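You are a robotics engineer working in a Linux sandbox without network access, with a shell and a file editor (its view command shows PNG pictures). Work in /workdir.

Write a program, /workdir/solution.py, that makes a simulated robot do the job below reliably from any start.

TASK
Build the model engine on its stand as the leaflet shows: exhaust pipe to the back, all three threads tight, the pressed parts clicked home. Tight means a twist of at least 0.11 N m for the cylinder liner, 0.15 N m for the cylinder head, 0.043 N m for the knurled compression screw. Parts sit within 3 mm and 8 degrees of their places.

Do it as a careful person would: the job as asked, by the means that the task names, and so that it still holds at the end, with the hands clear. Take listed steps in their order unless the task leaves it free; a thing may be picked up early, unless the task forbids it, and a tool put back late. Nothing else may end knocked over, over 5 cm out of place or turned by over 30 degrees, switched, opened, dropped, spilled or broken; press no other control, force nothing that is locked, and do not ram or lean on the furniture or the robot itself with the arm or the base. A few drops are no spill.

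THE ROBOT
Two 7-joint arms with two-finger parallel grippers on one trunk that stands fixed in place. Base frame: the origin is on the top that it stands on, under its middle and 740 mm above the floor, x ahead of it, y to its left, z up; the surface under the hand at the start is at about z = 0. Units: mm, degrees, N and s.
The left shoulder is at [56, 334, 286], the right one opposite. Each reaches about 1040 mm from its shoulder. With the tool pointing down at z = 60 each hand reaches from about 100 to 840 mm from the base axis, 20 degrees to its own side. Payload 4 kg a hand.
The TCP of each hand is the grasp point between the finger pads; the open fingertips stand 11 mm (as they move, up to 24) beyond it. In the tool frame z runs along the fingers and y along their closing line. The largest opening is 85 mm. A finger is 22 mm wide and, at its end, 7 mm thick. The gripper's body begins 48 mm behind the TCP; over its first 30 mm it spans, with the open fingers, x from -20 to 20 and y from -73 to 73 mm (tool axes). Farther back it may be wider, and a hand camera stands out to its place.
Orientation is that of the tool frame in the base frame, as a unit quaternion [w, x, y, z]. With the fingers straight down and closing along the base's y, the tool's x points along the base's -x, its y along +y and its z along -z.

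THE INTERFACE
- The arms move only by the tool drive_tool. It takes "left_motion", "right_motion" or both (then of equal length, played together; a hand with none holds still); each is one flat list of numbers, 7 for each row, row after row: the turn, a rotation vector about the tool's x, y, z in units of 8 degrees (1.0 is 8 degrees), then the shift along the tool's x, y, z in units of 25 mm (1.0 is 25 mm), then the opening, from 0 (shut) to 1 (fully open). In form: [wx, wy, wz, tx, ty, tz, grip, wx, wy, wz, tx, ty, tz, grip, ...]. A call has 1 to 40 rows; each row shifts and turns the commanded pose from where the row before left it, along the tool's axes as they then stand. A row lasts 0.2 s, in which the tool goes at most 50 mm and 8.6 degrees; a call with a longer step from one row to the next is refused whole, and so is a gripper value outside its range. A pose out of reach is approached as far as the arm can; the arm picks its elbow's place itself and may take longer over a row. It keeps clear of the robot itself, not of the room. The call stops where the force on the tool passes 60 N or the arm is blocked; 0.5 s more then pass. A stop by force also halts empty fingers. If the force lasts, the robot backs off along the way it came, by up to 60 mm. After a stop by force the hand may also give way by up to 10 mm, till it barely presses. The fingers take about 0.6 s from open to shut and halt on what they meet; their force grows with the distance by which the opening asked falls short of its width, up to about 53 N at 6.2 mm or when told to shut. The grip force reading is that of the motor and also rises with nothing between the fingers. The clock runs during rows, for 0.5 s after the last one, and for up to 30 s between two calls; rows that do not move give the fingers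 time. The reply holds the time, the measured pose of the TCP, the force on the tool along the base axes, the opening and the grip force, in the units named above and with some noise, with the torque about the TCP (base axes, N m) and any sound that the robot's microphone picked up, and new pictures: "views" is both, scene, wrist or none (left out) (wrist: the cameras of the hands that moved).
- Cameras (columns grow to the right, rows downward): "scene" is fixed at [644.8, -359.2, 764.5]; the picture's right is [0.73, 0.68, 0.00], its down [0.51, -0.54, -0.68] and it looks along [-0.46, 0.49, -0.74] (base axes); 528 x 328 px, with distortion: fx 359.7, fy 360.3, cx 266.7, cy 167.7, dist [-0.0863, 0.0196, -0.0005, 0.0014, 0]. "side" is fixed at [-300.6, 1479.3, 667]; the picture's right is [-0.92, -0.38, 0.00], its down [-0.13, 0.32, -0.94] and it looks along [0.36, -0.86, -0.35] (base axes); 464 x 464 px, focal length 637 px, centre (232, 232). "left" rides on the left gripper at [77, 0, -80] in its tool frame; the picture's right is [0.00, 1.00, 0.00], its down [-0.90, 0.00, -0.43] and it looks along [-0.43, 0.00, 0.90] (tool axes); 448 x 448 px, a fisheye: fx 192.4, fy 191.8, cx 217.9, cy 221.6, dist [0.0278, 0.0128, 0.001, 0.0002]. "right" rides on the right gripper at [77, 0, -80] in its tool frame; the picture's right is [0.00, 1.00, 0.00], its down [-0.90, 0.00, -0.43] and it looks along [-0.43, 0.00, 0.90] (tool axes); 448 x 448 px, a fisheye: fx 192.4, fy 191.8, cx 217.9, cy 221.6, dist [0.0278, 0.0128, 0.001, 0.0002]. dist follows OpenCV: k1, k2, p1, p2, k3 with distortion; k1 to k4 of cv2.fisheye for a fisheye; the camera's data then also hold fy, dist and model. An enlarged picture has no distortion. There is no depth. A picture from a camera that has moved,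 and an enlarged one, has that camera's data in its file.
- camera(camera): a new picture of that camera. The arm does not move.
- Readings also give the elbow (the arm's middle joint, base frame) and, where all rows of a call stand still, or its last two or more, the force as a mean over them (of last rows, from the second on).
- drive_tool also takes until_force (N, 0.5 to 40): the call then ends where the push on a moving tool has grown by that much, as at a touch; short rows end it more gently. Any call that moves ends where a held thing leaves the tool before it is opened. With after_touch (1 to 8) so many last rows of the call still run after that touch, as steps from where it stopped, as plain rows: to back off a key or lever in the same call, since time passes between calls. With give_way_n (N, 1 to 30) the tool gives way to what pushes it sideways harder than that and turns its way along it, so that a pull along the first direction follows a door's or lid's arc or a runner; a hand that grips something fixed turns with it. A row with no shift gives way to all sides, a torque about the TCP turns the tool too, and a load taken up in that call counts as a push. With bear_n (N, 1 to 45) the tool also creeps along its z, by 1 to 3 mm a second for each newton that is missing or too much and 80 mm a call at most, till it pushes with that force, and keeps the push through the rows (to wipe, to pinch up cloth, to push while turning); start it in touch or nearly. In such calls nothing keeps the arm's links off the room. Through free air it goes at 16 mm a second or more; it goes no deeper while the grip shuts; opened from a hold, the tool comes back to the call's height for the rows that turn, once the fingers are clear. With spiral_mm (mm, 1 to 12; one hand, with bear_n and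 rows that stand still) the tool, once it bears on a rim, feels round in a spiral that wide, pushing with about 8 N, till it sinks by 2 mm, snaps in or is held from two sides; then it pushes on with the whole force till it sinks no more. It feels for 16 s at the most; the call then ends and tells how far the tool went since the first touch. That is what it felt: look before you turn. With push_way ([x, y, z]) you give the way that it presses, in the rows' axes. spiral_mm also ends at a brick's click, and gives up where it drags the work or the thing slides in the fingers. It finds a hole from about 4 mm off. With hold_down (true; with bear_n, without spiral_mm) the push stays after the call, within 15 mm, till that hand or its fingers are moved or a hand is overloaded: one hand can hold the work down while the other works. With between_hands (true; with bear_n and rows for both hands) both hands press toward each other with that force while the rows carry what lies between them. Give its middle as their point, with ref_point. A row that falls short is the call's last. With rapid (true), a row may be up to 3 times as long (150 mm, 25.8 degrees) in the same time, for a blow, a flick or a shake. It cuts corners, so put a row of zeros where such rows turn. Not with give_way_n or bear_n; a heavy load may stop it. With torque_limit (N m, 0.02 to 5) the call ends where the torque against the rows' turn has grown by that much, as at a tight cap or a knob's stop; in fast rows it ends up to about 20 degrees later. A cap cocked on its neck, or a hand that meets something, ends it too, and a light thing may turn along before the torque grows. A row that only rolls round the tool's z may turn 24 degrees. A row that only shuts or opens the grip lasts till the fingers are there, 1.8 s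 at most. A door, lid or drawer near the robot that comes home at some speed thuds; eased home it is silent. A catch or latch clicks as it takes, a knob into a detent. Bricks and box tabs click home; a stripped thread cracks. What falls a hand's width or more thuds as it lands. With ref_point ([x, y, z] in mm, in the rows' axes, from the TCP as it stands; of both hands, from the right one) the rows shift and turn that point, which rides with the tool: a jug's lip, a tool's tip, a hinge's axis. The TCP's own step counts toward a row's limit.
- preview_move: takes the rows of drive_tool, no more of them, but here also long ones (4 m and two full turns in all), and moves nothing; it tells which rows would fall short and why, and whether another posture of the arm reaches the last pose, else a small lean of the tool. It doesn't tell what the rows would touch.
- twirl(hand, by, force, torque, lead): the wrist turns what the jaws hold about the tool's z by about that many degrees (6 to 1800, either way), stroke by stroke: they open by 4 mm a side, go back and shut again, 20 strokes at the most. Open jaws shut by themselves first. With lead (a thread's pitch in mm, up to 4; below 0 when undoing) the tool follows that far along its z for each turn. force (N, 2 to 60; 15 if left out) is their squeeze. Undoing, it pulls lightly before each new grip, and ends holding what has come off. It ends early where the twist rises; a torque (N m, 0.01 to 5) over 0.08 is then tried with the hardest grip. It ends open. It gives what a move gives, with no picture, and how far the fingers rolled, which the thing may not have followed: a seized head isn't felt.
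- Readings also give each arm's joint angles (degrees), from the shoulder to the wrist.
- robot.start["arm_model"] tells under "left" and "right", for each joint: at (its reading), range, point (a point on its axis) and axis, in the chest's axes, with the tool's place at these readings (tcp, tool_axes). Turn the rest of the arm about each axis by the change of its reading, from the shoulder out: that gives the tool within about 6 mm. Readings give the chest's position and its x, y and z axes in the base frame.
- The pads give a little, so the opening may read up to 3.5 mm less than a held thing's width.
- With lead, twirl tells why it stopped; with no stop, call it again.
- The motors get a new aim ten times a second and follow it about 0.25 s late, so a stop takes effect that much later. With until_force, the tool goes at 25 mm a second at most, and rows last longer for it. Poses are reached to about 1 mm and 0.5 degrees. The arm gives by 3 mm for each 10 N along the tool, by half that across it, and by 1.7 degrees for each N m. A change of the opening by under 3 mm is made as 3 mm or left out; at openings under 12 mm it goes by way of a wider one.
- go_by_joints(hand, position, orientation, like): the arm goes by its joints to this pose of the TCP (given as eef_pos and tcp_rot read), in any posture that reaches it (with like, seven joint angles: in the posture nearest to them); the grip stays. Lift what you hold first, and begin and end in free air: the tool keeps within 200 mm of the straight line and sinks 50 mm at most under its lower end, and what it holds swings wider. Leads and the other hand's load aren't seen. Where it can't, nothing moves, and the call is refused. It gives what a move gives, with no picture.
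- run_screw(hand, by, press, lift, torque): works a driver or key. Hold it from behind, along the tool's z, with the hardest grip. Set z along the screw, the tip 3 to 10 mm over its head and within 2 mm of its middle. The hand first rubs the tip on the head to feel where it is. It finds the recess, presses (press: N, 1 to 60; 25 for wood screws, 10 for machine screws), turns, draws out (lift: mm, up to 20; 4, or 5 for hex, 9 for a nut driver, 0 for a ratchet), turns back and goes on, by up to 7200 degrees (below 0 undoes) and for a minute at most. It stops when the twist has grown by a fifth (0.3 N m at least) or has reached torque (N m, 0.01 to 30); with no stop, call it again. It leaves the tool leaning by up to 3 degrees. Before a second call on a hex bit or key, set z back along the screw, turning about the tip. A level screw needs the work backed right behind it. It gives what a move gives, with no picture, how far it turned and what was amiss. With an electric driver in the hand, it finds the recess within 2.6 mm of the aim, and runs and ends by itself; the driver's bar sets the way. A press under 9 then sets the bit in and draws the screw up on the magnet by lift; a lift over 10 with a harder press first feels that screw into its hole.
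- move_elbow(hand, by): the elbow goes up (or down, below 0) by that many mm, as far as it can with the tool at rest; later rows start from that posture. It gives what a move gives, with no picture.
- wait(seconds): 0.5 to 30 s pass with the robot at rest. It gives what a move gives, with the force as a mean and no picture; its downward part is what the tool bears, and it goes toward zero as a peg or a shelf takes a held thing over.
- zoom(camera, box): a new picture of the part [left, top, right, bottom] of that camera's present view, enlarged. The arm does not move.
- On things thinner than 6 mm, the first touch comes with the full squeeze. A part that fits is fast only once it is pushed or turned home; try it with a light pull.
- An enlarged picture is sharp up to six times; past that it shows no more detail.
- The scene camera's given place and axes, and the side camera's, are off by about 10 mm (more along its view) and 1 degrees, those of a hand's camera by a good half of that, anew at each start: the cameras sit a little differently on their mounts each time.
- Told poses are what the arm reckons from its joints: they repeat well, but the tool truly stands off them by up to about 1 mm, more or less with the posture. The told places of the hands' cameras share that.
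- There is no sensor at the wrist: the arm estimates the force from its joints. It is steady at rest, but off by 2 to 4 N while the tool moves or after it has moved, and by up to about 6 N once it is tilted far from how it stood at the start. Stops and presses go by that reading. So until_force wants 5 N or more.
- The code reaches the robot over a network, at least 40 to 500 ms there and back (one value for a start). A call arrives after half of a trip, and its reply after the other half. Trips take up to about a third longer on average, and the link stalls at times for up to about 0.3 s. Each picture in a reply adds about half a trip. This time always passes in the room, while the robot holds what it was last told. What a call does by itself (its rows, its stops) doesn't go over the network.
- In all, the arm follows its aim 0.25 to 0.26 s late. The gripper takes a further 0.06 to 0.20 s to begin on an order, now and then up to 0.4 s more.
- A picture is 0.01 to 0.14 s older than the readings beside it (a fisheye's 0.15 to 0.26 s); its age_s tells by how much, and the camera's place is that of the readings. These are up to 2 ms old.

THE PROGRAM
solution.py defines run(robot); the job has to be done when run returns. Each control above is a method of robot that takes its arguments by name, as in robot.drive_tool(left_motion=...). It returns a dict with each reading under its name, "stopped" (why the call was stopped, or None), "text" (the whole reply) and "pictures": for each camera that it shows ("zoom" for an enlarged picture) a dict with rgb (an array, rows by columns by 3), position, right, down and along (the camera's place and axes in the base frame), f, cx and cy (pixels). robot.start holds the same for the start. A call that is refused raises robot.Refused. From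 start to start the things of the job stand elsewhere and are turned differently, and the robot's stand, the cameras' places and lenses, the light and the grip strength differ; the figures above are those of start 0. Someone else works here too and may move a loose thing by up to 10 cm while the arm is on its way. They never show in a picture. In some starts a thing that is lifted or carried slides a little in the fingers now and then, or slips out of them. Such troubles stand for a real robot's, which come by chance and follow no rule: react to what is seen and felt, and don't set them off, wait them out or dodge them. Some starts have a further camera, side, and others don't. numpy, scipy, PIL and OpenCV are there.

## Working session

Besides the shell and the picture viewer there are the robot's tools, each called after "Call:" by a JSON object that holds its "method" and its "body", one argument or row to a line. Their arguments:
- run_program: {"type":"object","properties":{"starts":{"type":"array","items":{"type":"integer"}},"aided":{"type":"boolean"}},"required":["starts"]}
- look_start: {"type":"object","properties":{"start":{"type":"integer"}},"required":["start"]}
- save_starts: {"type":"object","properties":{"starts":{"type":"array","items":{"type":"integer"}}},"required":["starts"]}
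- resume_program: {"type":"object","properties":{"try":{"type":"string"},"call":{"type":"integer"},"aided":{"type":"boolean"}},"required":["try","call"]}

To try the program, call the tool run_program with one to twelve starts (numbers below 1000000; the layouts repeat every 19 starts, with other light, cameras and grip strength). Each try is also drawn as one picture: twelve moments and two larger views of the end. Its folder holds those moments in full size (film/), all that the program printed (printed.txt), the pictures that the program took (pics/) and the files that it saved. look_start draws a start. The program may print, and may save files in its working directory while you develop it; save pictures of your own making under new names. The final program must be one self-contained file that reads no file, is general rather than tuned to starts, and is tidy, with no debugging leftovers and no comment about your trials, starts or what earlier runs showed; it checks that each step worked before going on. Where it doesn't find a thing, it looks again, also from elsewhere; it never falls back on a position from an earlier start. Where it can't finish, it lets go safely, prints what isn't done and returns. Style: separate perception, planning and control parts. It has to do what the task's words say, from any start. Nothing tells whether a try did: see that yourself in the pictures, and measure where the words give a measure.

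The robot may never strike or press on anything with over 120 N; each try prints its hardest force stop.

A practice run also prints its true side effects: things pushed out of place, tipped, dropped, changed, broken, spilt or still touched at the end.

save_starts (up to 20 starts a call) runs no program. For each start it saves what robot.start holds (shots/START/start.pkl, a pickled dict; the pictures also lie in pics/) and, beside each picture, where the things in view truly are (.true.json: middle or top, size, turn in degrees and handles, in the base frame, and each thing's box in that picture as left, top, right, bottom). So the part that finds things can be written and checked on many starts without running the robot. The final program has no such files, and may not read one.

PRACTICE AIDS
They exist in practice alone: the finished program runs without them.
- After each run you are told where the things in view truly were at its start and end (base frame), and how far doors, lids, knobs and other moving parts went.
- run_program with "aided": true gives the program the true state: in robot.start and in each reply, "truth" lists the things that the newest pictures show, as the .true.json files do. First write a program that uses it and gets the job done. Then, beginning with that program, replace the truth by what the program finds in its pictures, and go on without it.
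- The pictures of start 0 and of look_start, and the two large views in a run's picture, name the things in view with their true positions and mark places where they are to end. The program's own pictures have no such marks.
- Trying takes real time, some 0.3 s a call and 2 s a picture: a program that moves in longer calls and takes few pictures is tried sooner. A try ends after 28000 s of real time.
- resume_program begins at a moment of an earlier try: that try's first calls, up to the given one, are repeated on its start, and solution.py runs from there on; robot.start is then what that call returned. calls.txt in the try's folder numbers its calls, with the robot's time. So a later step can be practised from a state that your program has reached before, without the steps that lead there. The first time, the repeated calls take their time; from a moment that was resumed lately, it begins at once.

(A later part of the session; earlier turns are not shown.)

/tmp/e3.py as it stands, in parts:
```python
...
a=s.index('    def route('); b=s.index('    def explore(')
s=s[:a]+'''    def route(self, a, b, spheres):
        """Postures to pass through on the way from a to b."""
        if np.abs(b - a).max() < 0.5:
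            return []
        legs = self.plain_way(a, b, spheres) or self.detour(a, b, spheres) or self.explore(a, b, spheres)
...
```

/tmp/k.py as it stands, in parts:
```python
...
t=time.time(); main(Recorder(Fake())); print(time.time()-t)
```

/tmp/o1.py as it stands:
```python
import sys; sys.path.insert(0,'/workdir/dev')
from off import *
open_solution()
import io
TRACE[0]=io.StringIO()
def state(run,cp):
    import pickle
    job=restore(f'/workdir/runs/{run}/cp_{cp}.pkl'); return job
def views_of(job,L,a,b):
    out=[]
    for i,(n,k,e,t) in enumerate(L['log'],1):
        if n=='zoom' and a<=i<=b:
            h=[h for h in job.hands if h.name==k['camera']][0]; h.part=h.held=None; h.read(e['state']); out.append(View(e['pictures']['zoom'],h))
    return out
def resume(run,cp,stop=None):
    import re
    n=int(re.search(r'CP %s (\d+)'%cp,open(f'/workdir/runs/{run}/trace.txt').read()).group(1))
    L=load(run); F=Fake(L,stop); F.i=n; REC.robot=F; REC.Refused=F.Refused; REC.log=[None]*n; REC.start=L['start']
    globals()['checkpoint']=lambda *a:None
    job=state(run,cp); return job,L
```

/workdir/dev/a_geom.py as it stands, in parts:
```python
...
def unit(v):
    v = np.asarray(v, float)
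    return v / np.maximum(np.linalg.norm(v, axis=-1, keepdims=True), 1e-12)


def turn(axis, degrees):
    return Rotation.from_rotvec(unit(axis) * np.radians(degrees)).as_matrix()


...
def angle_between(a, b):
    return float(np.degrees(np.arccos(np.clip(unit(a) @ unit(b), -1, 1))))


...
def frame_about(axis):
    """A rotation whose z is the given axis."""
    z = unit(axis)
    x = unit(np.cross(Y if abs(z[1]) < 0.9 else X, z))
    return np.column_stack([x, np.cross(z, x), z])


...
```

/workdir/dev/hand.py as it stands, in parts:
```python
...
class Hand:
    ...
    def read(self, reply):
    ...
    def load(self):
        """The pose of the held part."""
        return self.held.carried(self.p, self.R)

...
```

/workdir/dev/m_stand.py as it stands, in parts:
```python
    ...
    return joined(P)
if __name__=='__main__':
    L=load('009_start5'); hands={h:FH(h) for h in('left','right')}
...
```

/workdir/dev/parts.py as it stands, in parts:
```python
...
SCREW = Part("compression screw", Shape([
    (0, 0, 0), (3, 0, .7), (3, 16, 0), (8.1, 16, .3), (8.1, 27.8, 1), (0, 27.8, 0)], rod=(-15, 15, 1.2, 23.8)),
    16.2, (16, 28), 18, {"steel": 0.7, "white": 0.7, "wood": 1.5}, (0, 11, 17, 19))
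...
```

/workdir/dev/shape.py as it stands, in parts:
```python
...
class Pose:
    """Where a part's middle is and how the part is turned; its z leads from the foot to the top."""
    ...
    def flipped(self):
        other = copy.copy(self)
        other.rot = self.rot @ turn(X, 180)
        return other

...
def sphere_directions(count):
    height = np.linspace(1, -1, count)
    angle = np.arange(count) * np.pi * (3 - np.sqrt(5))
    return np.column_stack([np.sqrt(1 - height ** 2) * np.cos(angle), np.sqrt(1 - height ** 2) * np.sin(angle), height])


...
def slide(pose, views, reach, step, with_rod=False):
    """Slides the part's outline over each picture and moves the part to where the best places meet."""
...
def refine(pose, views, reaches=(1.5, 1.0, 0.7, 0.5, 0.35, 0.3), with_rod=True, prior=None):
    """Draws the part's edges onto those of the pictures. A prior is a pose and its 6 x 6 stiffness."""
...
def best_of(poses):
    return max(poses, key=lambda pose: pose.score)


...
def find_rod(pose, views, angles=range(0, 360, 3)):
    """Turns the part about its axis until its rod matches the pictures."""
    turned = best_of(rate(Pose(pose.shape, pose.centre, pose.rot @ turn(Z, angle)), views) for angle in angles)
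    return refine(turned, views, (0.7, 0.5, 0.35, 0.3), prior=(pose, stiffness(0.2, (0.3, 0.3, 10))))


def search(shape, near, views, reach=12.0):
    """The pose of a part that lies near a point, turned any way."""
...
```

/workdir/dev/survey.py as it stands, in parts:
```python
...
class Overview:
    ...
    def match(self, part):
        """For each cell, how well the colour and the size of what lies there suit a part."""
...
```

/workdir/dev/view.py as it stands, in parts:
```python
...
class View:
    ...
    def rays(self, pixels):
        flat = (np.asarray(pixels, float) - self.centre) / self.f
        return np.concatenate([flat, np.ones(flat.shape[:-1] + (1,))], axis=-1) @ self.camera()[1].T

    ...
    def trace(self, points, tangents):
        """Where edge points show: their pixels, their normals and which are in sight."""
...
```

```bash
cd /workdir/runs/034_start1009; ls; cut -c1-230 trace.txt | head -90
```

```text
calls.txt
film
film.png
log.pkl
pics
printed.txt
solution.py
trace.txt
[6] review right 3 [224.81   4.49  15.  ] 0.02 0.53
[12] measured compression screw right 3 [ 356.14 -229.83   22.79] tilt 106.2 fit 0.16 true [420.0, -265.0, 94.0] t2 y47.0
   REFUSED 19 go_by_joints it found no way there; nothing moved
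   > 20 drive_tool heard: thud | stops so far: 1
[25] measured compression screw right 3 [ 200.74 -403.65   -5.04] tilt 92.7 fit 0.10 true [358.0, -370.0, 8.0] t90 y-2.0
[31] measured compression screw right 3 [ 295.62 -323.68   19.42] tilt 67.7 fit 0.15 true [358.0, -370.0, 8.0] t90 y-2.0
[37] explore left [ 95.3  25.9  -0.2 114.2  38.5  23.9 -68.9] [77.84 70.35  0.   14.78  1.06 99.76 12.28]
[42] measured compression screw left 3 [ 210.56 -316.62    6.82] tilt 92.4 fit 0.11 true [358.0, -370.0, 8.0] t90 y-2.0
[76] measured compression screw right 3 [ 604.49 -246.84    3.46] tilt 105.7 fit 0.22 true [358.0, -370.0, 8.0] t90 y-2.0
[83] measured compression screw right 3 [ 351.72 -366.33   10.79] tilt 69.8 fit 0.31 true [358.0, -370.0, 8.0] t90 y-2.0
[92] measured compression screw right 3 [156.1  303.42  17.2 ] tilt 73.6 fit 0.28 true [358.0, -370.0, 8.0] t90 y-2.0
[109] measured compression screw right 3 [268.27  89.01  21.75] tilt 89.7 fit 0.33 true [358.0, -370.0, 8.0] t90 y-2.0
[119] measured compression screw left 3 [180.76 -87.6   27.53] tilt 174.2 fit 0.13 true [358.0, -370.0, 8.0] t90 y-2.0
[130] measured compression screw right 3 [259.65 -89.98  19.15] tilt 96.9 fit 0.21 true [358.0, -370.0, 8.0] t90 y-2.0
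[136] measured compression screw right 3 [189.73  90.17  19.41] tilt 96.8 fit 0.64 true [358.0, -370.0, 8.0] t90 y-2.0
[145] measured air filter left 3 [351.72 146.82  27.  ] tilt 0.0 fit 0.84 true [352.0, 147.0, 27.0] t0 y124.0
[151] hover right lean 0 [ 1.23 -0.17  0.02] fit 0.86
[157] gripped [ 0.06 -0.26  0.07] [ 0.11 -0.09 -0.  ] [353.09 146.27  26.84] true [352.0, 147.0, 27.0] t0 y124.0
[158] set down at [337.95 128.65  27.03] 0.16
[160] in hand [-0.05 -0.02  0.21] [-0.05 -0.14 -0.  ] fit 0.62 [338.54 127.55 107.51] true [338.0, 128.0, 108.0] t0 y44.0
[164] set down [-0.59 -0.07 -0.32]
[174] measured compression screw right 3 [191.43  89.76  18.63] tilt 84.8 fit 0.62 true [358.0, -370.0, 8.0] t90 y-2.0
[177] hover right lean 0 [0.17 0.54 0.02] fit 0.87
[184] gripped [ 0.09 -0.18  0.06] [ 0.08 -0.16  0.  ] [337.84 129.11  27.07] true [337.0, 129.0, 27.0] t0 y44.0
[185] set down at [337.95 128.65  27.05] 0.24
[187] in hand [-0.02 -0.03  0.18] [ 0.07 -0.16  0.  ] fit 0.57 [338.57 128.17 107.3 ] true [338.0, 128.0, 107.0] t0 y84.0
[190] set down [ 0.86 -0.14 -0.34]
[198] measured compression screw right 3 [201.05  95.14  17.46] tilt 77.2 fit 0.41 true [358.0, -370.0, 8.0] t90 y-2.0
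[201] hover right lean 0 [ 0.33 -0.29  0.02] fit 0.86
[208] gripped [-0.24  0.05 -0.01] [-0.01 -0.06  0.  ] [340.02 128.25  26.55] true [339.0, 129.0, 27.0] t0 y84.0
[209] set down at [337.95 128.65  27.03] 0.17
[211] in hand [-0.25 -0.05 -0.01] [-0.06 -0.16  0.  ] fit 0.64 [338.54 128.45 107.45] true [338.0, 129.0, 108.0] t0 y84.0
[217] set down [-0.01 -0.33 -0.58]
[227] measured compression screw right 3 [189.77  95.94  22.98] tilt 89.0 fit 0.28 true [358.0, -370.0, 8.0] t90 y-2.0
[244] measured compression screw right 3 [154.86 217.38  19.99] tilt 132.3 fit 0.22 true [358.0, -370.0, 8.0] t90 y-2.0
[250] measured compression screw right 3 [155.87 301.92  14.86] tilt 77.7 fit 0.27 true [358.0, -370.0, 8.0] t90 y-2.0
[258] measured compression screw right 3 [223.75 251.63  17.18] tilt 107.7 fit 0.28 true [358.0, -370.0, 8.0] t90 y-2.0
[293] measured compression screw right 3 [ 604.78 -246.42    2.73] tilt 106.3 fit 0.24 true [358.0, -370.0, 8.0] t90 y-2.0
[300] measured compression screw right 3 [ 349.26 -362.25    7.  ] tilt 69.3 fit 0.36 true [358.0, -370.0, 8.0] t90 y-2.0
[304] explore right [ 94.6  35.5   1.9 102.8  38.1  36.2 -93.4] [ 77.72  58.58   0.    40.77  -1.52  85.42 -17.52]
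[309] measured compression screw right 3 [154.85 302.42  12.74] tilt 104.5 fit 0.33 true [358.0, -370.0, 8.0] t90 y-2.0
[326] measured compression screw right 3 [268.01  89.4   23.47] tilt 108.8 fit 0.25 true [358.0, -370.0, 8.0] t90 y-2.0
[335] measured compression screw left 3 [181.   -78.33  23.21] tilt 106.0 fit 0.17 true [358.0, -370.0, 8.0] t90 y-2.0
[346] measured compression screw right 3 [258.31 -89.03  24.93] tilt 108.5 fit 0.21 true [358.0, -370.0, 8.0] t90 y-2.0
[352] measured compression screw right 3 [188.86  99.58  28.28] tilt 89.9 fit 0.20 true [358.0, -370.0, 8.0] t90 y-2.0
[359] measured compression screw right 3 [179.82 -21.06  37.98] tilt 77.4 fit 0.18 true [358.0, -370.0, 8.0] t90 y-2.0
[396] measured compression screw right 3 [222.29 251.64  28.14] tilt 83.4 fit 0.32 true [358.0, -370.0, 8.0] t90 y-2.0
[403] measured compression screw right 3 [ 359.03 -369.78    8.46] tilt 87.9 fit 0.49 true [358.0, -370.0, 8.0] t90 y-2.0
[411] measured compression screw right 3 [154.93 302.22  12.54] tilt 102.3 fit 0.34 true [358.0, -370.0, 8.0] t90 y-2.0
[415] hover right lean -35 [-0.71 -0.47  0.  ] fit 0.56
[416] LOST Lost('the fingers met something on the way to the compression screw') 
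[424] measured compression screw right 3 [ 349.99 -362.43    9.51] tilt 109.4 fit 0.36 true [358.0, -370.0, 8.0] t90 y-2.0
[435] measured compression screw right 3 [ 367.62 -365.5    13.53] tilt 77.7 fit 0.31 true [358.0, -370.0, 8.0] t90 y-2.0
[442] measured compression screw right 3 [ 282.95 -326.18    6.09] tilt 71.0 fit 0.15 true [358.0, -370.0, 8.0] t90 y-2.0
[448] measured compression screw right 3 [ 369.6  -317.2     0.22] tilt 89.6 fit 0.29 true [358.0, -370.0, 8.0] t90 y-2.0
[481] measured compression screw right 3 [155.75 301.26  14.3 ] tilt 102.5 fit 0.32 true [358.0, -370.0, 8.0] t90 y-2.0
[489] measured compression screw right 3 [156.45 221.35  18.92] tilt 103.4 fit 0.26 true [358.0, -370.0, 8.0] t90 y-2.0
[499] measured compression screw right 3 [ 358.94 -364.13   17.92] tilt 172.7 fit 0.26 true [358.0, -370.0, 8.0] t90 y-2.0
[515] measured compression screw right 3 [268.26  89.24  21.63] tilt 88.7 fit 0.33 true [358.0, -370.0, 8.0] t90 y-2.0
[524] measured compression screw left 3 [183.82 -79.59  20.36] tilt 93.5 fit 0.18 true [358.0, -370.0, 8.0] t90 y-2.0
[535] measured compression screw right 3 [268.3  -81.74  20.38] tilt 69.1 fit 0.23 true [358.0, -370.0, 8.0] t90 y-2.0
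[542] measured compression screw right 3 [198.38  95.9   23.96] tilt 115.7 fit 0.17 true [358.0, -370.0, 8.0] t90 y-2.0
[549] measured compression screw right 3 [179.35 -20.05  36.93] tilt 75.4 fit 0.17 true [358.0, -370.0, 8.0] t90 y-2.0
[585] measured compression screw right 3 [ 358.84 -370.03    8.93] tilt 90.5 fit 0.54 true [358.0, -370.0, 8.0] t90 y-2.0
[589] hover right lean -40 [ 0.03 -0.03  0.01] fit 0.59
[590] LOST Lost('the fingers met something on the way to the compression screw') 
[598] measured compression screw right 3 [ 358.85 -369.95    8.62] tilt 88.8 fit 0.51 true [358.0, -370.0, 8.0] t90 y-2.0
[608] measured tank cap left 3 [ 255.76 -328.58   20.44] tilt 109.9 fit 0.21 true [339.0, -349.0, 11.0] t90 y-11.0
[622] measured tank cap right 3 [ 339.62 -349.35   11.18] tilt 89.7 fit 0.74 true [339.0, -349.0, 11.0] t90 y-11.0
[625] hover right lean 60 [ 0.01  0.26 -0.  ] fit 0.88
[632] gripped [-0.28 -0.38 -0.15] [-0.01 -0.08 -0.01] [ 339.83 -349.46   11.12] true [339.0, -349.0, 11.0] t90 y-11.0
[633] set down at [339.78 -81.34  26.54] 89.63
[636] in hand [ 0.01 -0.07 -0.15] [-0.03 -0.02 -0.05] fit 0.93 [339.67 -81.49 106.74] true [339.0, -81.0, 107.0] t90 y-31.0
[639] set down [-0.06  0.35 -1.04]
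[647] measured compression screw right 3 [ 358.88 -370.07    8.28] tilt 89.7 fit 0.53 true [358.0, -370.0, 8.0] t90 y-2.0
[647] LOST NoWay('there is no way to take hold of the compression screw') 
[654] review right 3 [225.04   4.63  15.  ] -0.13 0.56
[678] map [266.    8.    7.5] [225.04   4.63  15.  ] True [('crew', 4), ('turi', 2), ('lter', 1), ('tank', 4), (' cap', 4)]
[687] measured compression screw right 3 [ 358.99 -369.98    8.51] tilt 88.5 fit 0.54 true [358.0, -370.0, 8.0] t90 y-2.0
[691] hover right lean -45 [ 0.24 -0.3   0.  ] fit 0.51
[696] gripped [0.13 1.65 0.13] [-0.23  0.32  0.23] [ 357.31 -370.06    8.71] true [354.0, -371.0, 15.0] t74 y68.0
[700] in hand [-4.41 -0.19 -7.37] [-0.36 17.02  0.23] fit 0.27 [226.89  12.94 240.14] true [228.0, 8.0, 229.0] t36 y129.0
[700] set down at [340.6   53.65  31.2 ] 90.0
[702] in hand [ 0.02 -0.01  0.02] [-0.09  0.02  0.18] fit 0.18 [340.91  53.39 111.75] true [337.0, 64.0, 113.0] t61 y-72.0
[705] set down [ 0.38 -0.21 -3.08]
[719] measured compression screw left 3 [329.77  55.05  21.4 ] tilt 53.5 fit 0.26 true [326.0, 64.0, 23.0] t90 y-23.0
[730] measured compression screw left 3 [325.    63.69  22.9 ] tilt 91.4 fit 0.63 true [326.0, 64.0, 23.0] t90 y-23.0
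[735] hover left lean -120 [ 0.05  0.1  -0.  ] fit 0.48
[742] gripped [-1.11  0.48  0.56] [ 0.08 -1.43  0.13] [325.35  62.13  23.05] true [326.0, 63.0, 23.0] t90 y-23.0
[743] set down at [340.6   53.65  23.1 ] 90.0
```

View /workdir/runs/034_start1009/film.png

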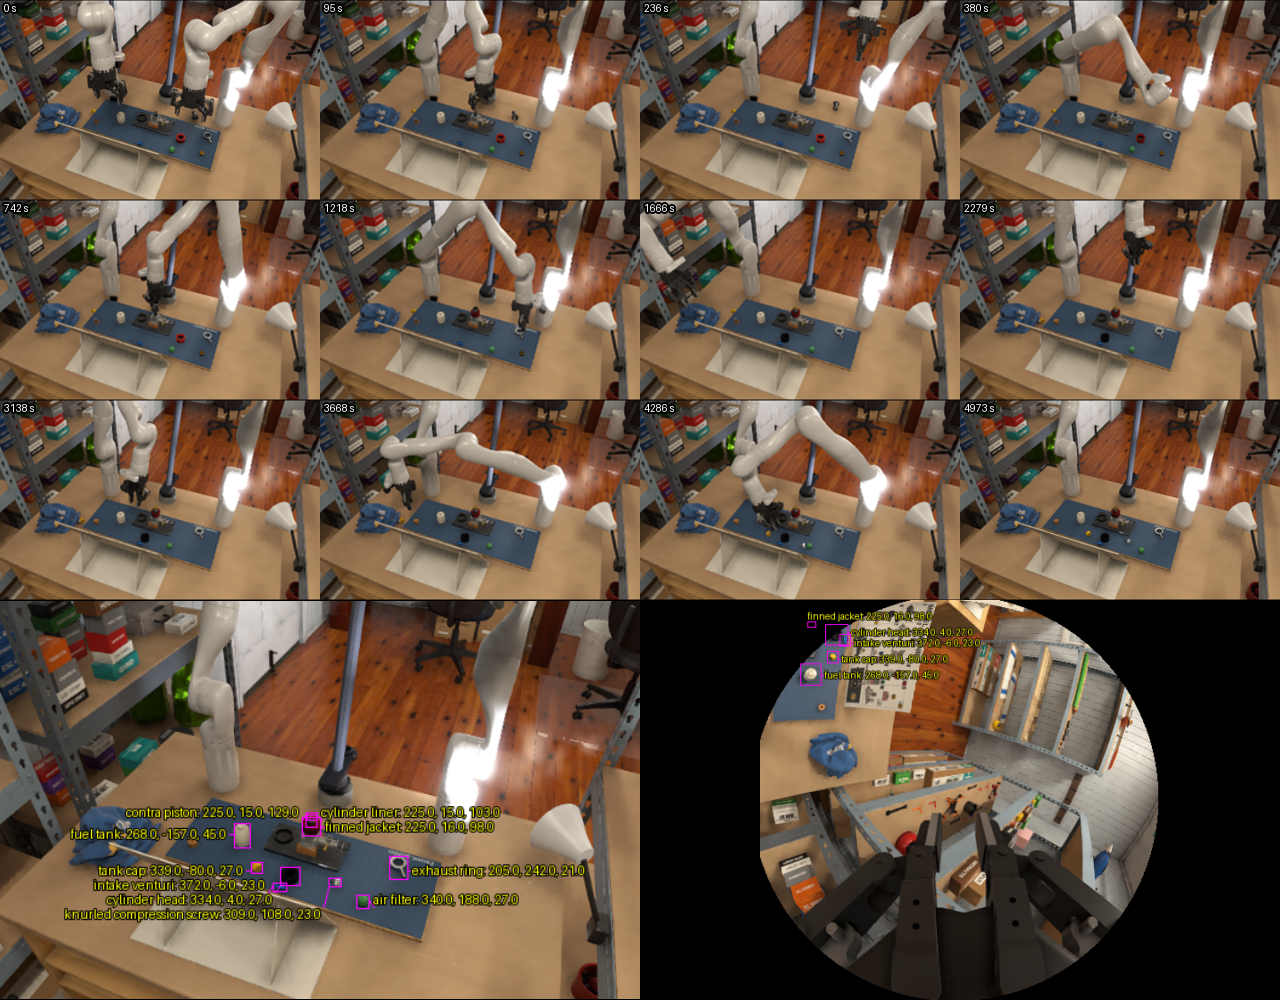

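```bash
cd /workdir/runs; sed -n '91,200p' 034_start1009/trace.txt | cut -c1-200; echo; for r in 028 029 030 031 032 033; do for d in ${r}_*; do [ -f $d/printed.txt ] && echo "$d slips=$(grep -c 'slipped' $d/printed.txt) screw=$(grep -c 'screw slipped' $d/printed.txt) $(tail -1 $d/printed.txt | cut -c1-60)"; done; done
```

```text
[748] in hand [0.09 0.1  0.  ] [-0.05  0.01 -0.1 ] fit 0.58 [340.77  53.56 102.4 ] true [341.0, 53.0, 103.0] t90 y-171.0
[752] set down [ 0.16 -0.28 -0.34]
[760] measured compression screw left 3 [340.25  52.62  23.14] tilt 89.8 fit 0.56 true [341.0, 53.0, 23.0] t90 y-171.0
[766] hover right lean -45 [1.25 0.38 0.01] fit 0.65
[773] gripped [ 0.47 -0.15  0.47] [-0.06 -0.01  0.06] [341.77  52.55  23.26] true [341.0, 53.0, 23.0] t90 y-171.0
[776] in hand [-0.05 -0.17 -0.05] [ 0.05 -0.02 -0.05] fit 0.50 [225.15  14.61 231.84] true [225.0, 15.0, 232.0] t0 y16.0
[777] follow cylinder head [-11.58   7.78  -0.01] fit 0.21
[783] review right 3 [224.62   4.66  15.  ] -0.07 0.59
[785] in hand [0.57 0.02 0.45] [-0.1  -0.42  0.1 ] fit 0.58 [225.13  14.89 231.3 ] true [224.0, 15.0, 231.0] t1 y-104.0
[786] follow cylinder head [ 5.98 -8.13 -0.  ] fit 0.14
[792] review right 3 [224.48   4.33  15.  ] 0.17 0.51
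[794] in hand [-0.08  0.1  -0.03] [-0.01 -0.17  0.01] fit 0.63 [224.81  13.95 231.64] true [224.0, 15.0, 231.0] t1 y76.0
[795] follow cylinder head [-1.74 -1.75 -0.  ] fit 0.17
[801] review right 3 [224.92   4.32  15.  ] 0.07 0.49
[803] in hand [-0.18 -0.07 -0.14] [-0.13 -0.27  0.13] fit 0.65 [224.98  14.2  232.25] true [224.0, 14.0, 232.0] t1 y-74.0
[804] follow cylinder head [ 4.42 -3.05 -0.  ] fit 0.10
[810] review right 3 [224.83   4.29  15.  ] -0.08 0.53
[812] in hand [ 0.29 -0.11  0.27] [-0.03 -0.14  0.03] fit 0.57 [225.32  13.99 231.41] true [224.0, 14.0, 231.0] t0 y-149.0
[813] follow cylinder head [ -2.99 -10.06   0.  ] fit 0.14
[819] review right 3 [224.82   4.37  15.  ] 0.01 0.53
[819] set down at [340.6   53.65  28.92] 0.41
[821] in hand [-0.02  0.07 -0.04] [-0.15 -0.04  0.14] fit 0.61 [340.85  53.26 109.4 ] true [341.0, 53.0, 109.0] t0 y11.0
[825] set down [ 0.11 -0.72  0.9 ]
[836] measured compression screw left 3 [340.07  53.18  28.9 ] tilt 0.0 fit 0.47 true [340.0, 53.0, 29.0] t0 y12.0
[839] hover left lean 0.0 [ 0.08 -0.27  0.  ] fit 0.51
[844] LOST Lost('the fingers did not close on the compression screw') 
[853] measured compression screw left 3 [343.99  48.37  28.29] tilt 71.4 fit 0.18 true [342.0, 95.0, 23.0] t90 y17.0
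[863] measured compression screw left 3 [341.16  95.72  23.69] tilt 87.0 fit 0.58 true [342.0, 95.0, 23.0] t90 y17.0
[871] measured air filter left 3 [336.81 129.09  27.  ] tilt 0.0 fit 0.67 true [337.0, 129.0, 27.0] t0 y84.0
[877] measured venturi left 3 [371.3   -6.13  23.77] tilt 90.9 fit 0.56 true [372.0, -6.0, 23.0] t90 y-169.0
[880] hover left lean -15 [ 0.19 -0.81  0.02] fit 0.84
[887] gripped [-0.57  0.17  0.03] [-0.01  0.11  0.  ] [336.5  128.72  27.07] true [337.0, 129.0, 27.0] t0 y84.0
[888] set down at [339.43 188.65  27.03] 0.13
[890] in hand [-0.26  0.07  0.11] [ 0.03 -0.04 -0.01] fit 0.53 [339.09 189.22 106.99] true [340.0, 189.0, 107.0] t0 y105.0
[893] set down [-0.33 -0.24  0.37]
[901] measured compression screw left 3 [341.51  95.32  23.16] tilt 89.2 fit 0.62 true [342.0, 95.0, 23.0] t90 y17.0
[907] hover right lean -45 [ 0.91 -0.02 -0.  ] fit 0.64
[914] gripped [-0.6  -6.22 -0.58] [ 0.84  0.08 -0.84] [347.85  98.31  22.75] true [345.0, 95.0, 24.0] t70 y15.0
[917] in hand [ 0.98 -0.11  0.47] [0.07 2.6  0.  ] fit 0.23 [226.12  14.3  230.87] true [229.0, 12.0, 229.0] t31 y62.0
[918] follow cylinder head [ 2.67  1.81 -0.01] fit 0.08
[924] review right 3 [224.77   4.08  15.  ] 0.01 0.52
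[926] in hand [6.19 0.26 4.29] [-0.    6.75  0.22] fit 0.41 [226.22  12.85 223.91] true [224.0, 10.0, 229.0] t30 y-14.0
[928] in hand [0.2  0.07 0.14] [-0.03 -0.11  0.04] fit 0.21 [225.4   13.83 232.24] true [223.0, 11.0, 237.0] t34 y-15.0
[929] follow cylinder head [ 3.83 -0.59  0.  ] fit 0.09
[935] review right 3 [224.79   4.67  15.  ] -0.01 0.56
[937] in hand [2.85 0.19 0.1 ] [ 0.19  5.89 -0.09] fit 0.25 [224.38  15.3  229.61] true [227.0, 21.0, 233.0] t18 y163.0
[939] in hand [ 2.28  0.17 -1.94] [ 0.24  9.55 -0.02] fit 0.47 [223.17  16.87 230.93] true [228.0, 21.0, 235.0] t23 y164.0
[939] set down at [325.08 113.52  31.13] 90.0
[942] in hand [-0.04  0.11 -0.04] [ 0.    0.03 -0.  ] fit 0.27 [325.22 112.39 111.65] true [332.0, 109.0, 110.0] t57 y134.0
[945] set down [ 0.85  1.11 -3.85]
[956] measured compression screw left 3 [316.48 107.57  23.68] tilt 87.9 fit 0.47 true [317.0, 108.0, 23.0] t90 y172.0
[960] hover left lean -120 [ 0.76  1.42 -0.01] fit 0.55
[967] gripped [-12.6   -0.21   7.84] [ 0.53 -0.59  0.93] [315.15  94.78  23.46] true [317.0, 110.0, 25.0] t68 y-149.0
[968] set down at [325.08 113.52  28.3 ] 90.0
[970] in hand [0.94 0.04 1.58] [ 0.16 -9.35 -0.07] fit 0.43 [325.58 113.   106.28] true [328.0, 128.0, 110.0] t71 y-155.0
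[970] set down at [325.08 113.52  28.65] 90.0
[973] in hand [-0.2  -0.   -0.15] [-0.04  0.03 -0.1 ] fit 0.43 [324.99 113.72 108.18] true [328.0, 99.0, 114.0] t80 y30.0
[977] set down [-0.27  0.51 -4.76]
[985] measured compression screw left 3 [318.53 105.44  24.4 ] tilt 98.9 fit 0.28 true [313.0, 97.0, 23.0] t90 y15.0
[995] measured compression screw left 3 [312.27  96.68  23.16] tilt 89.2 fit 0.57 true [313.0, 97.0, 23.0] t90 y15.0
[1001] hover right lean -45 [ 1.06  0.17 -0.  ] fit 0.59
[1008] gripped [2.63 0.17 2.52] [ 0.19  0.24 -0.19] [313.69  92.8   22.68] true [313.0, 94.0, 32.0] t101 y49.0
[1011] in hand [ 0.06 -0.17  0.08] [-0.07  0.21  0.08] fit 0.45 [225.44  15.19 232.24] true [222.0, 25.0, 233.0] t12 y122.0
[1012] follow cylinder head [-11.55   7.45  -0.  ] fit 0.20
[1018] review right 3 [224.75   4.58  15.  ] -0.02 0.55
[1020] in hand [ 1.45  0.03 -1.65] [-0.1  11.02  0.14] fit 0.48 [227.69  13.45 232.49] true [238.0, 11.0, 233.0] t13 y2.0
[1022] in hand [-0.03 -0.08 -0.08] [-0.01  0.01  0.01] fit 0.56 [225.    14.53 231.64] true [235.0, 12.0, 230.0] t2 y1.0
[1023] follow cylinder head [  8.47 -11.08  -0.01] fit 0.10
[1029] review right 3 [224.7    4.29  15.  ] -0.1 0.55
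[1031] in hand [ 1.58  0.07 -0.54] [-0.09  7.45  0.13] fit 0.55 [224.48  14.89 230.65] true [212.0, 22.0, 230.0] t2 y166.0
[1033] in hand [-0.05 -0.04 -0.08] [-0.07 -0.01  0.15] fit 0.55 [225.55  14.31 231.96] true [213.0, 22.0, 229.0] t6 y166.0
[1034] follow cylinder head [-6.36 10.5  -0.02] fit 0.14
[1040] review right 3 [224.85   4.67  15.  ] 0.02 0.55
[1040] set down at [325.08 113.52  31.2 ] 90.0
[1042] in hand [ 0.04  0.03 -0.04] [-0.04  0.03  0.08] fit 0.59 [326.2  113.08 111.71] true [324.0, 115.0, 124.0] t84 y-170.0
[1048] set down [-0.14 -0.62 -3.92]
[1059] measured compression screw left 3 [311.77 111.41  26.12] tilt 90.3 fit 0.27 true [307.0, 113.0, 23.0] t90 y-161.0
[1069] measured compression screw left 3 [307.15 112.19  23.23] tilt 89.9 fit 0.59 true [307.0, 113.0, 23.0] t90 y-161.0
[1072] hover left lean -90 [0.13 0.23 0.  ] fit 0.53
[1076] gripped [-3.49  0.2  -0.02] [ 0.   -1.08 -0.99] [308.09 109.28  23.24] true [306.0, 114.0, 27.0] t80 y-139.0
[1077] set down at [325.08 113.52  29.57] 90.0
[1080] in hand [0.14 0.06 0.13] [ 0.   -0.05 -0.05] fit 0.56 [324.84 113.49 109.35] true [326.0, 109.0, 114.0] t81 y30.0
[1082] set down [-0.09 -0.05 -4.01]

028_start114 slips=1 screw=0 ALL DONE
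028_start115 slips=0 screw=0 ALL DONE
028_start116 slips=0 screw=0 ALL DONE
028_start121 slips=3 screw=1 ALL DONE
028_start126 slips=2 screw=0 ALL DONE
028_start129 slips=0 screw=0 <run_path>.NoWay: the left arm was stopped: stopped (left ha
028_start130 slips=0 screw=0 ALL DONE
028_start132 slips=0 screw=0 ALL DONE
029_start129 slips=0 screw=0 No click was heard from the air filter.
029_start135 slips=4 screw=0 Not done: air filter, fuel tank, tank cap.
029_start136 slips=0 screw=0 The engine is built.
029_start137 slips=5 screw=0 The engine is built.
029_start139 slips=0 screw=0 The engine is built.
029_start141 slips=0 screw=0 Not done: venturi, air filter, fuel tank, tank cap.
029_start143 slips=0 screw=0 The engine is built.
029_start144 slips=0 screw=0 The engine is built.
029_start146 slips=0 screw=0 Not done: fuel tank.
029_start147 slips=0 screw=0 Not done: air filter, fuel tank, tank cap.
029_start148 slips=0 screw=0 The engine is built.
029_start150 slips=1 screw=0 Not done: cylinder liner, exhaust ring, finned jacket, contr
030_start129 slips=0 screw=0 The engine is built.
030_start135 slips=2 screw=0 The engine is built.
030_start141 slips=2 screw=2 The engine is built.
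030_start147 slips=0 screw=0 The engine is built.
030_start150 slips=1 screw=0 The engine is built.
030_start151 slips=0 screw=0 The engine is built.
030_start152 slips=0 screw=0 The engine is built.
030_start153 slips=5 screw=0 The engine is built.
030_start155 slips=0 screw=0 The engine is built.
030_start156 slips=0 screw=0 The engine is built.
030_start157 slips=1 screw=0 The engine is built.
030_start158 slips=2 screw=0 The engine is built.
031_start159 slips=0 screw=0 The engine is built.
031_start160 slips=0 screw=0 The engine is built.
031_start161 slips=0 screw=0 The engine is built.
031_start162 slips=4 screw=0 The engine is built.
031_start163 slips=0 screw=0 The engine is built.
031_start164 slips=0 screw=0 The engine is built.
031_start165 slips=0 screw=0 The engine is built.
031_start166 slips=2 screw=0 The engine is built.
031_start167 slips=0 screw=0 The engine is built.
031_start168 slips=0 screw=0 The engine is built.
031_start169 slips=0 screw=0 The engine is built.
031_start173 slips=1 screw=0 The engine is built.
032_start1000 slips=4 screw=0 The engine is built.
032_start1001 slips=0 screw=0 The engine is built.
032_start1002 slips=0 screw=0 The engine is built.
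032_start1003 slips=0 screw=0 The engine is built.
032_start1004 slips=2 screw=0 The engine is built.
032_start1005 slips=2 screw=0 The engine is built.
032_start1006 slips=1 screw=0 The engine is built.
032_start1007 slips=1 screw=0 The engine is built.
032_start1008 slips=0 screw=0 Not done: venturi, air filter, fuel tank, tank cap.
032_start1009 slips=7 screw=1 Not done: compression screw, venturi, air filter, fuel tank,
032_start1010 slips=1 screw=0 The engine is built.
032_start1011 slips=0 screw=0 The engine is built.
033_start1000 slips=2 screw=0 The engine is built.
033_start1002 slips=0 screw=0 The engine is built.
033_start1003 slips=0 screw=0 The engine is built.
033_start1005 slips=1 screw=0 The engine is built.
033_start1008 slips=0 screw=0 Not done: venturi, air filter, fuel tank, tank cap.
033_start1009 slips=1 screw=0 The engine is built.
```

```bash
cd /workdir/dev; cat off.py loadlog.py; sed -n '40,92p' survey.py; nproc
```

```text
import sys,types,pickle,glob; sys.path.insert(0,'/workdir/dev')
import numpy as np
from loadlog import load,zooms
from mont import mont
from devlib import draw
def open_solution(modname=None):
    g=sys._getframe(1).f_globals
    exec(compile(open('/workdir/solution.py').read(),'/workdir/solution.py','exec'),g)
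    class R: start={}; Refused=Exception
    g['REC']=g['Recorder'](R())
class End(BaseException): pass
class Fake:
    class Refused(Exception): pass
    def __init__(s,L,stop=None): s.start=L['start']; s.log=L['log'][:stop]; s.i=0
    def __getattr__(s,name):
        def g(**k):
            if s.i>=len(s.log): raise End()
            n,kk,e,tag=s.log[s.i]; s.i+=1
            if n!=name: print('DIVERGED at',s.i,n,name); raise End()
            if 'refused' in e: raise s.Refused(e['refused'])
            return e
        return g
def replay(run,stop=None,quiet=True,src=None):
    """runs the try's own program on its recorded replies; returns the frames at the end"""
    import io,contextlib,os,traceback
    g=sys._getframe(1).f_globals; L=load(run)
    exec(compile(src or open('/workdir/solution.py').read(),'/workdir/solution.py','exec'),g)
    g['REC']=R=g['Recorder'](Fake(L,stop)); R.light=True; g['TRUE'].update(g['truth'](L['start']) if L['start'].get('truth') else {}); g['checkpoint']=lambda *a:None
    try:
        with contextlib.redirect_stdout(io.StringIO() if quiet else sys.stdout): g['main'](R)
    except BaseException as e:
        tb=e.__traceback__; fr={}
        while tb: fr[tb.tb_frame.f_code.co_name]=tb.tb_frame.f_locals; tb=tb.tb_next
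        print(repr(e),list(fr)); return fr
import pickle, cv2, numpy as np, glob
def load(run):
    d=sorted(glob.glob(f'/workdir/runs/{run}' if run.endswith('/') else f'/workdir/runs/{run}*'))[0] if not run.startswith('/') else run
    L=pickle.load(open(d+'/log.pkl','rb'))
    last=L['start']
    for name,k,e,tag in L['log']:
        if 'left_eef_pos' in e: last=e
        else: e['state']=last
        for c,p in e['pictures'].items():
            p['rgb']=cv2.imdecode(p['rgb'],cv2.IMREAD_COLOR)
    return L
def zooms(L,pref=''):
    return [(tag,k['camera'],e['pictures']['zoom'],e['state']) for name,k,e,tag in L['log'] if name=='zoom' and tag.startswith(pref)]
def proj(p,P):
    d=np.asarray(P,float)-p['position']; z=d@p['along']
    return np.stack([p['cx']+p['f']*(d@p['right'])/z,p['cy']+p['f']*(d@p['down'])/z],-1),z
def disc(radius):
    size = 2 * int(round(radius / CELL)) + 1
    return cv2.getStructuringElement(cv2.MORPH_ELLIPSE, (size, size))


def blueness(views, height, region, threshold):
    """For each cell, from -1 where the pictures show no blue to 1 where they do.
    The threshold is drawn from what each camera sees in the region."""
    layers = [(image[..., 1] - image[..., 0], seen) for image, seen in (flatten(view, height) for view in views)]
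    votes, count = np.zeros(GROUND.shape[:2]), np.zeros(GROUND.shape[:2])
    for hand in {view.hand for view in views}:
        own = [layer for layer, view in zip(layers, views) if view.hand is hand]
        samples = np.concatenate([blue[seen & region] for blue, seen in own])
        for blue, seen in own if len(samples) else ():
            votes += seen * np.clip((blue - threshold(samples)) / 0.06, -1, 1)
            count += seen
    return votes / np.maximum(count, 1)


def find_rectangle(evidence, size, yaws, open_back=False):
    """How well a rectangle matches the evidence at best, and its middle and yaw there."""
    span = np.arange(-(np.hypot(*size) // (2 * CELL)) - 8, np.hypot(*size) // (2 * CELL) + 9) * CELL
    offsets = np.stack(np.meshgrid(span, span, indexing="ij"), axis=-1)

    def best_at(yaw):
        local = offsets @ turn(Z, yaw)[:2, :2]
        out = (np.abs(local) - np.asarray(size) / 2).max(axis=-1)
        kernel = np.clip(-out / CELL, -1, 1) * np.where(np.abs(out) < 12, 1.0, 0.25 * (out < 0))
        if open_back:
            kernel[local[..., 0] > 0] = 0
        match = cv2.filter2D(evidence, -1, kernel / np.abs(kernel).sum(), borderType=cv2.BORDER_CONSTANT)
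        return match.max(), GROUND.reshape(-1, 2)[match.argmax()], yaw

    rough = max(map(best_at, yaws), key=lambda found: found[0])[2]
    return max((best_at(rough + extra) for extra in np.arange(-2, 2.1, 0.5)), key=lambda found: found[0])


def find_board(views):
    blue = blueness(views, BOARD_SIZE[2], True, lambda samples: np.percentile(samples, [25, 92]) @ [0.4, 0.6])
    match, middle, yaw = find_rectangle(blue, BOARD_SIZE[:2], range(-32, 33, 4))
    return Box([*middle, BOARD_SIZE[2] / 2], BOARD_SIZE, turn(Z, yaw)) if match > 0.4 else None


def find_stand(views, board, former=None):
    """Finds the stand's plate on the board. Which way round it stands is told by its former pose, or by its edges."""
    on_board = board.distance(ground_at(board.centre[2])) < 0
    blue = blueness(views, BOARD_SIZE[2] + Stand.PLATE, on_board, lambda samples: np.median(samples) - 0.16)
    match, middle, yaw = find_rectangle(-blue * on_board, Stand.SIZE, range(-90, 90, 4))

    def borne_out(stand):
        total = 0.0
        for view in views:
            pixels, normals, seen = view.trace(*stand.edges()[:2])
2
```

```bash
cat > /tmp/sc1.py <<'EOF'
exec(open('/tmp/o1.py').read())
import re,time
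L=load('034_start1009')
job=state('033_start1009','screw'); sc=job.scene
cases=[]
for line in open('/workdir/runs/034_start1009/trace.txt'):
    m=re.match(r'\[(\d+)\] measured compression screw (\w+) 3 \[(.*?)\] tilt (\S+) fit (\S+) true \[(.*?)\] t(\d+) y(\S+)',line)
    if m:
        n=int(m.group(1)); est=np.array(m.group(3).split(),float); tr=np.array(m.group(6).split(','),float)
        zs=[i for i in range(n,0,-1) if L['log'][i-1][0]=='zoom'][:3]
        views=views_of(job,L,zs[-1],n)
        for v in views: v.blockers=v.near_things
        # where the zooms were aimed
        A=np.zeros((3,3)); b=np.zeros(3)
        for v in views:
            r=unit(v.rays(v.size/2)); P=np.eye(3)-np.outer(r,r); A+=P; b+=P@v.place
        near=np.linalg.solve(A,b)
        if np.linalg.norm(near-tr)<30: cases.append((n,views,near,tr,est,float(m.group(5)),float(m.group(8))))
if __name__=='__main__':
    ims=[]
    for n,views,near,tr,est,fit,yaw in cases:
        print(n,(near-tr).round(1),'err',np.linalg.norm(est-tr).round(1),fit)
        ims.append(np.hstack([cv2.putText(cv2.resize(v.rgb,(200,200)),str(n),(3,15),0,.5,(255,255,0)) for v in views]))
    while len(ims)%2: ims.append(0*ims[0])
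    cv2.imwrite('/tmp/a.png',np.vstack([np.hstack(ims[i:i+2]) for i in range(0,min(12,len(ims)),2)])[...,::-1])
EOF
cd /tmp; python3 sc1.py
```

```text
83 [0.9 4.  3.5] err 7.8 0.31
300 [0.8 3.6 3.4] err 11.7 0.36
403 [-0.8  4.4  5.9] err 1.1 0.49
424 [-0.  -1.3  2.4] err 11.1 0.36
435 [ 0.9  2.  10. ] err 12.0 0.31
499 [0.1 9.3 8.9] err 11.6 0.26
585 [-1.2  5.7  7.6] err 1.3 0.54
598 [-2.2 -2.4  5.4] err 1.1 0.51
647 [ 0.8 -0.7 -0.1] err 0.9 0.53
687 [0.3 5.9 7.8] err 1.1 0.54
719 [17.8 -7.7  9. ] err 9.8 0.26
730 [-2.1 -3.2  7.8] err 1.1 0.63
760 [-1.8 -1.8  2.2] err 0.9 0.56
836 [-0.  -1.   5.6] err 0.2 0.47
863 [-0.6  3.3 10.8] err 1.3 0.58
901 [-0.1 -0.4  0.9] err 0.6 0.62
956 [7.1 4.7 9.8] err 1.0 0.47
985 [11.8 14.7  1.7] err 10.2 0.28
995 [-0.8  2.8  7.3] err 0.8 0.57
1059 [16.2 -2.   6.9] err 5.9 0.27
1069 [ 2.9 -9.4  7.6] err 0.9 0.59
```

View /tmp/a.png

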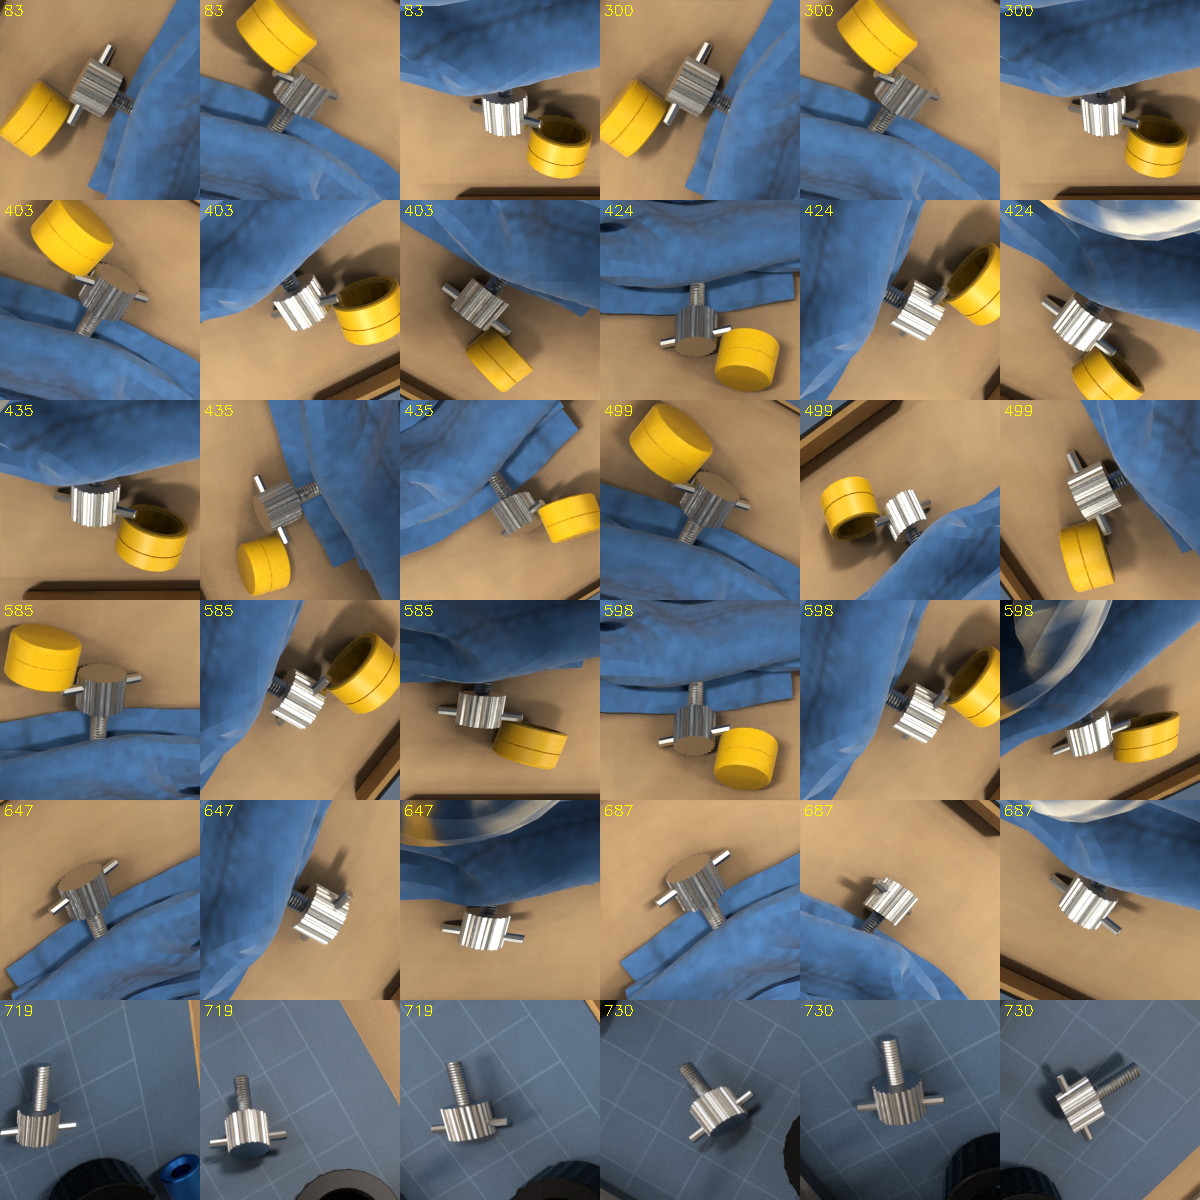

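```bash
cat > /tmp/sc2.py <<'EOF'
__name__='x'
exec(open('/tmp/sc1.py').read().replace("if __name__=='__main__':","if 0:").replace("exec(open('/tmp/o1.py').read())","__name__='__main__'; exec(open('/tmp/o1.py').read())"))
def search2(shape, near, views, reach=12.0):
    step = max(1.2, shape.reach / 12)
    rough = [slide(Pose(shape, near, frame_about(axis)), views, reach, step) for axis in sphere_directions(260)]
    picked = []
    for pose in sorted(rough, key=lambda p: -p.score):
        if len(picked) < 5 and all(angle_between(pose.axis, other.axis) > 22 for other in picked):
            picked.append(pose)
    picked += [rough[0], rough[-1]]
    picked += [pose.flipped() for pose in picked[:3]]
    best = best_of(refine(slide(pose, views, 3 * step, step * 0.6), views, with_rod=False) for pose in picked)
    best = best_of([best, refine(best.flipped(), views, with_rod=False)])
    lying=[slide(Pose(shape, near, turn(Z,yaw)@turn(X,90)@turn(Z,roll)), views, reach, step, True) for yaw in range(0,360,10) for roll in (-25,0,25)]
    return best_of([find_rod(best, views), refine(best_of(lying),views)])
for n,views,near,tr,est,fit,yaw in cases:
    t=time.time(); a=search(SCREW.shape,near,views); t1=time.time(); b=search2(SCREW.shape,near,views)
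    print(n,'off %.0f'%np.linalg.norm(near-tr),'old %.1f %.2f'%(np.linalg.norm(a.centre-tr),a.fit),'new %.1f %.2f'%(np.linalg.norm(b.centre-tr),b.fit),'%.1f %.1f s'%(t1-t,time.time()-t1))
EOF
cd /tmp; python3 sc2.py
```

```text
83 off 5 old 11.7 0.33 new 0.8 0.47 3.0 3.6 s
300 off 5 old 12.1 0.35 new 1.3 0.49 2.9 3.6 s
403 off 7 old 1.3 0.52 new 1.3 0.52 2.9 3.5 s
424 off 3 old 0.8 0.46 new 0.8 0.46 2.9 3.6 s
435 off 10 old 12.1 0.30 new 1.2 0.47 3.0 3.6 s
499 off 13 old 11.6 0.32 new 2.1 0.50 3.0 3.7 s
585 off 10 old 1.2 0.54 new 1.3 0.54 2.9 3.6 s
598 off 6 old 12.9 0.30 new 1.1 0.47 2.9 3.5 s
647 off 1 old 0.9 0.53 new 0.9 0.55 3.0 3.6 s
687 off 10 old 1.1 0.55 new 1.1 0.55 2.9 3.5 s
719 off 21 old 12.0 0.31 new 12.0 0.31 2.9 3.5 s
730 off 9 old 1.1 0.63 new 1.1 0.63 3.0 3.6 s
760 off 3 old 0.9 0.56 new 0.9 0.56 3.0 3.6 s
836 off 6 old 1.2 0.47 new 1.2 0.47 3.0 3.4 s
863 off 11 old 1.4 0.59 new 1.4 0.59 2.9 3.4 s
901 off 1 old 0.6 0.62 new 0.6 0.62 2.9 3.4 s
956 off 13 old 1.4 0.44 new 1.5 0.47 2.8 3.4 s
985 off 19 old 9.7 0.28 new 9.7 0.28 2.8 3.4 s
995 off 8 old 0.8 0.56 new 0.8 0.56 2.8 3.2 s
1059 off 18 old 12.7 0.27 new 12.7 0.27 2.7 3.3 s
1069 off 12 old 0.8 0.59 new 0.8 0.59 2.8 3.4 s
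```

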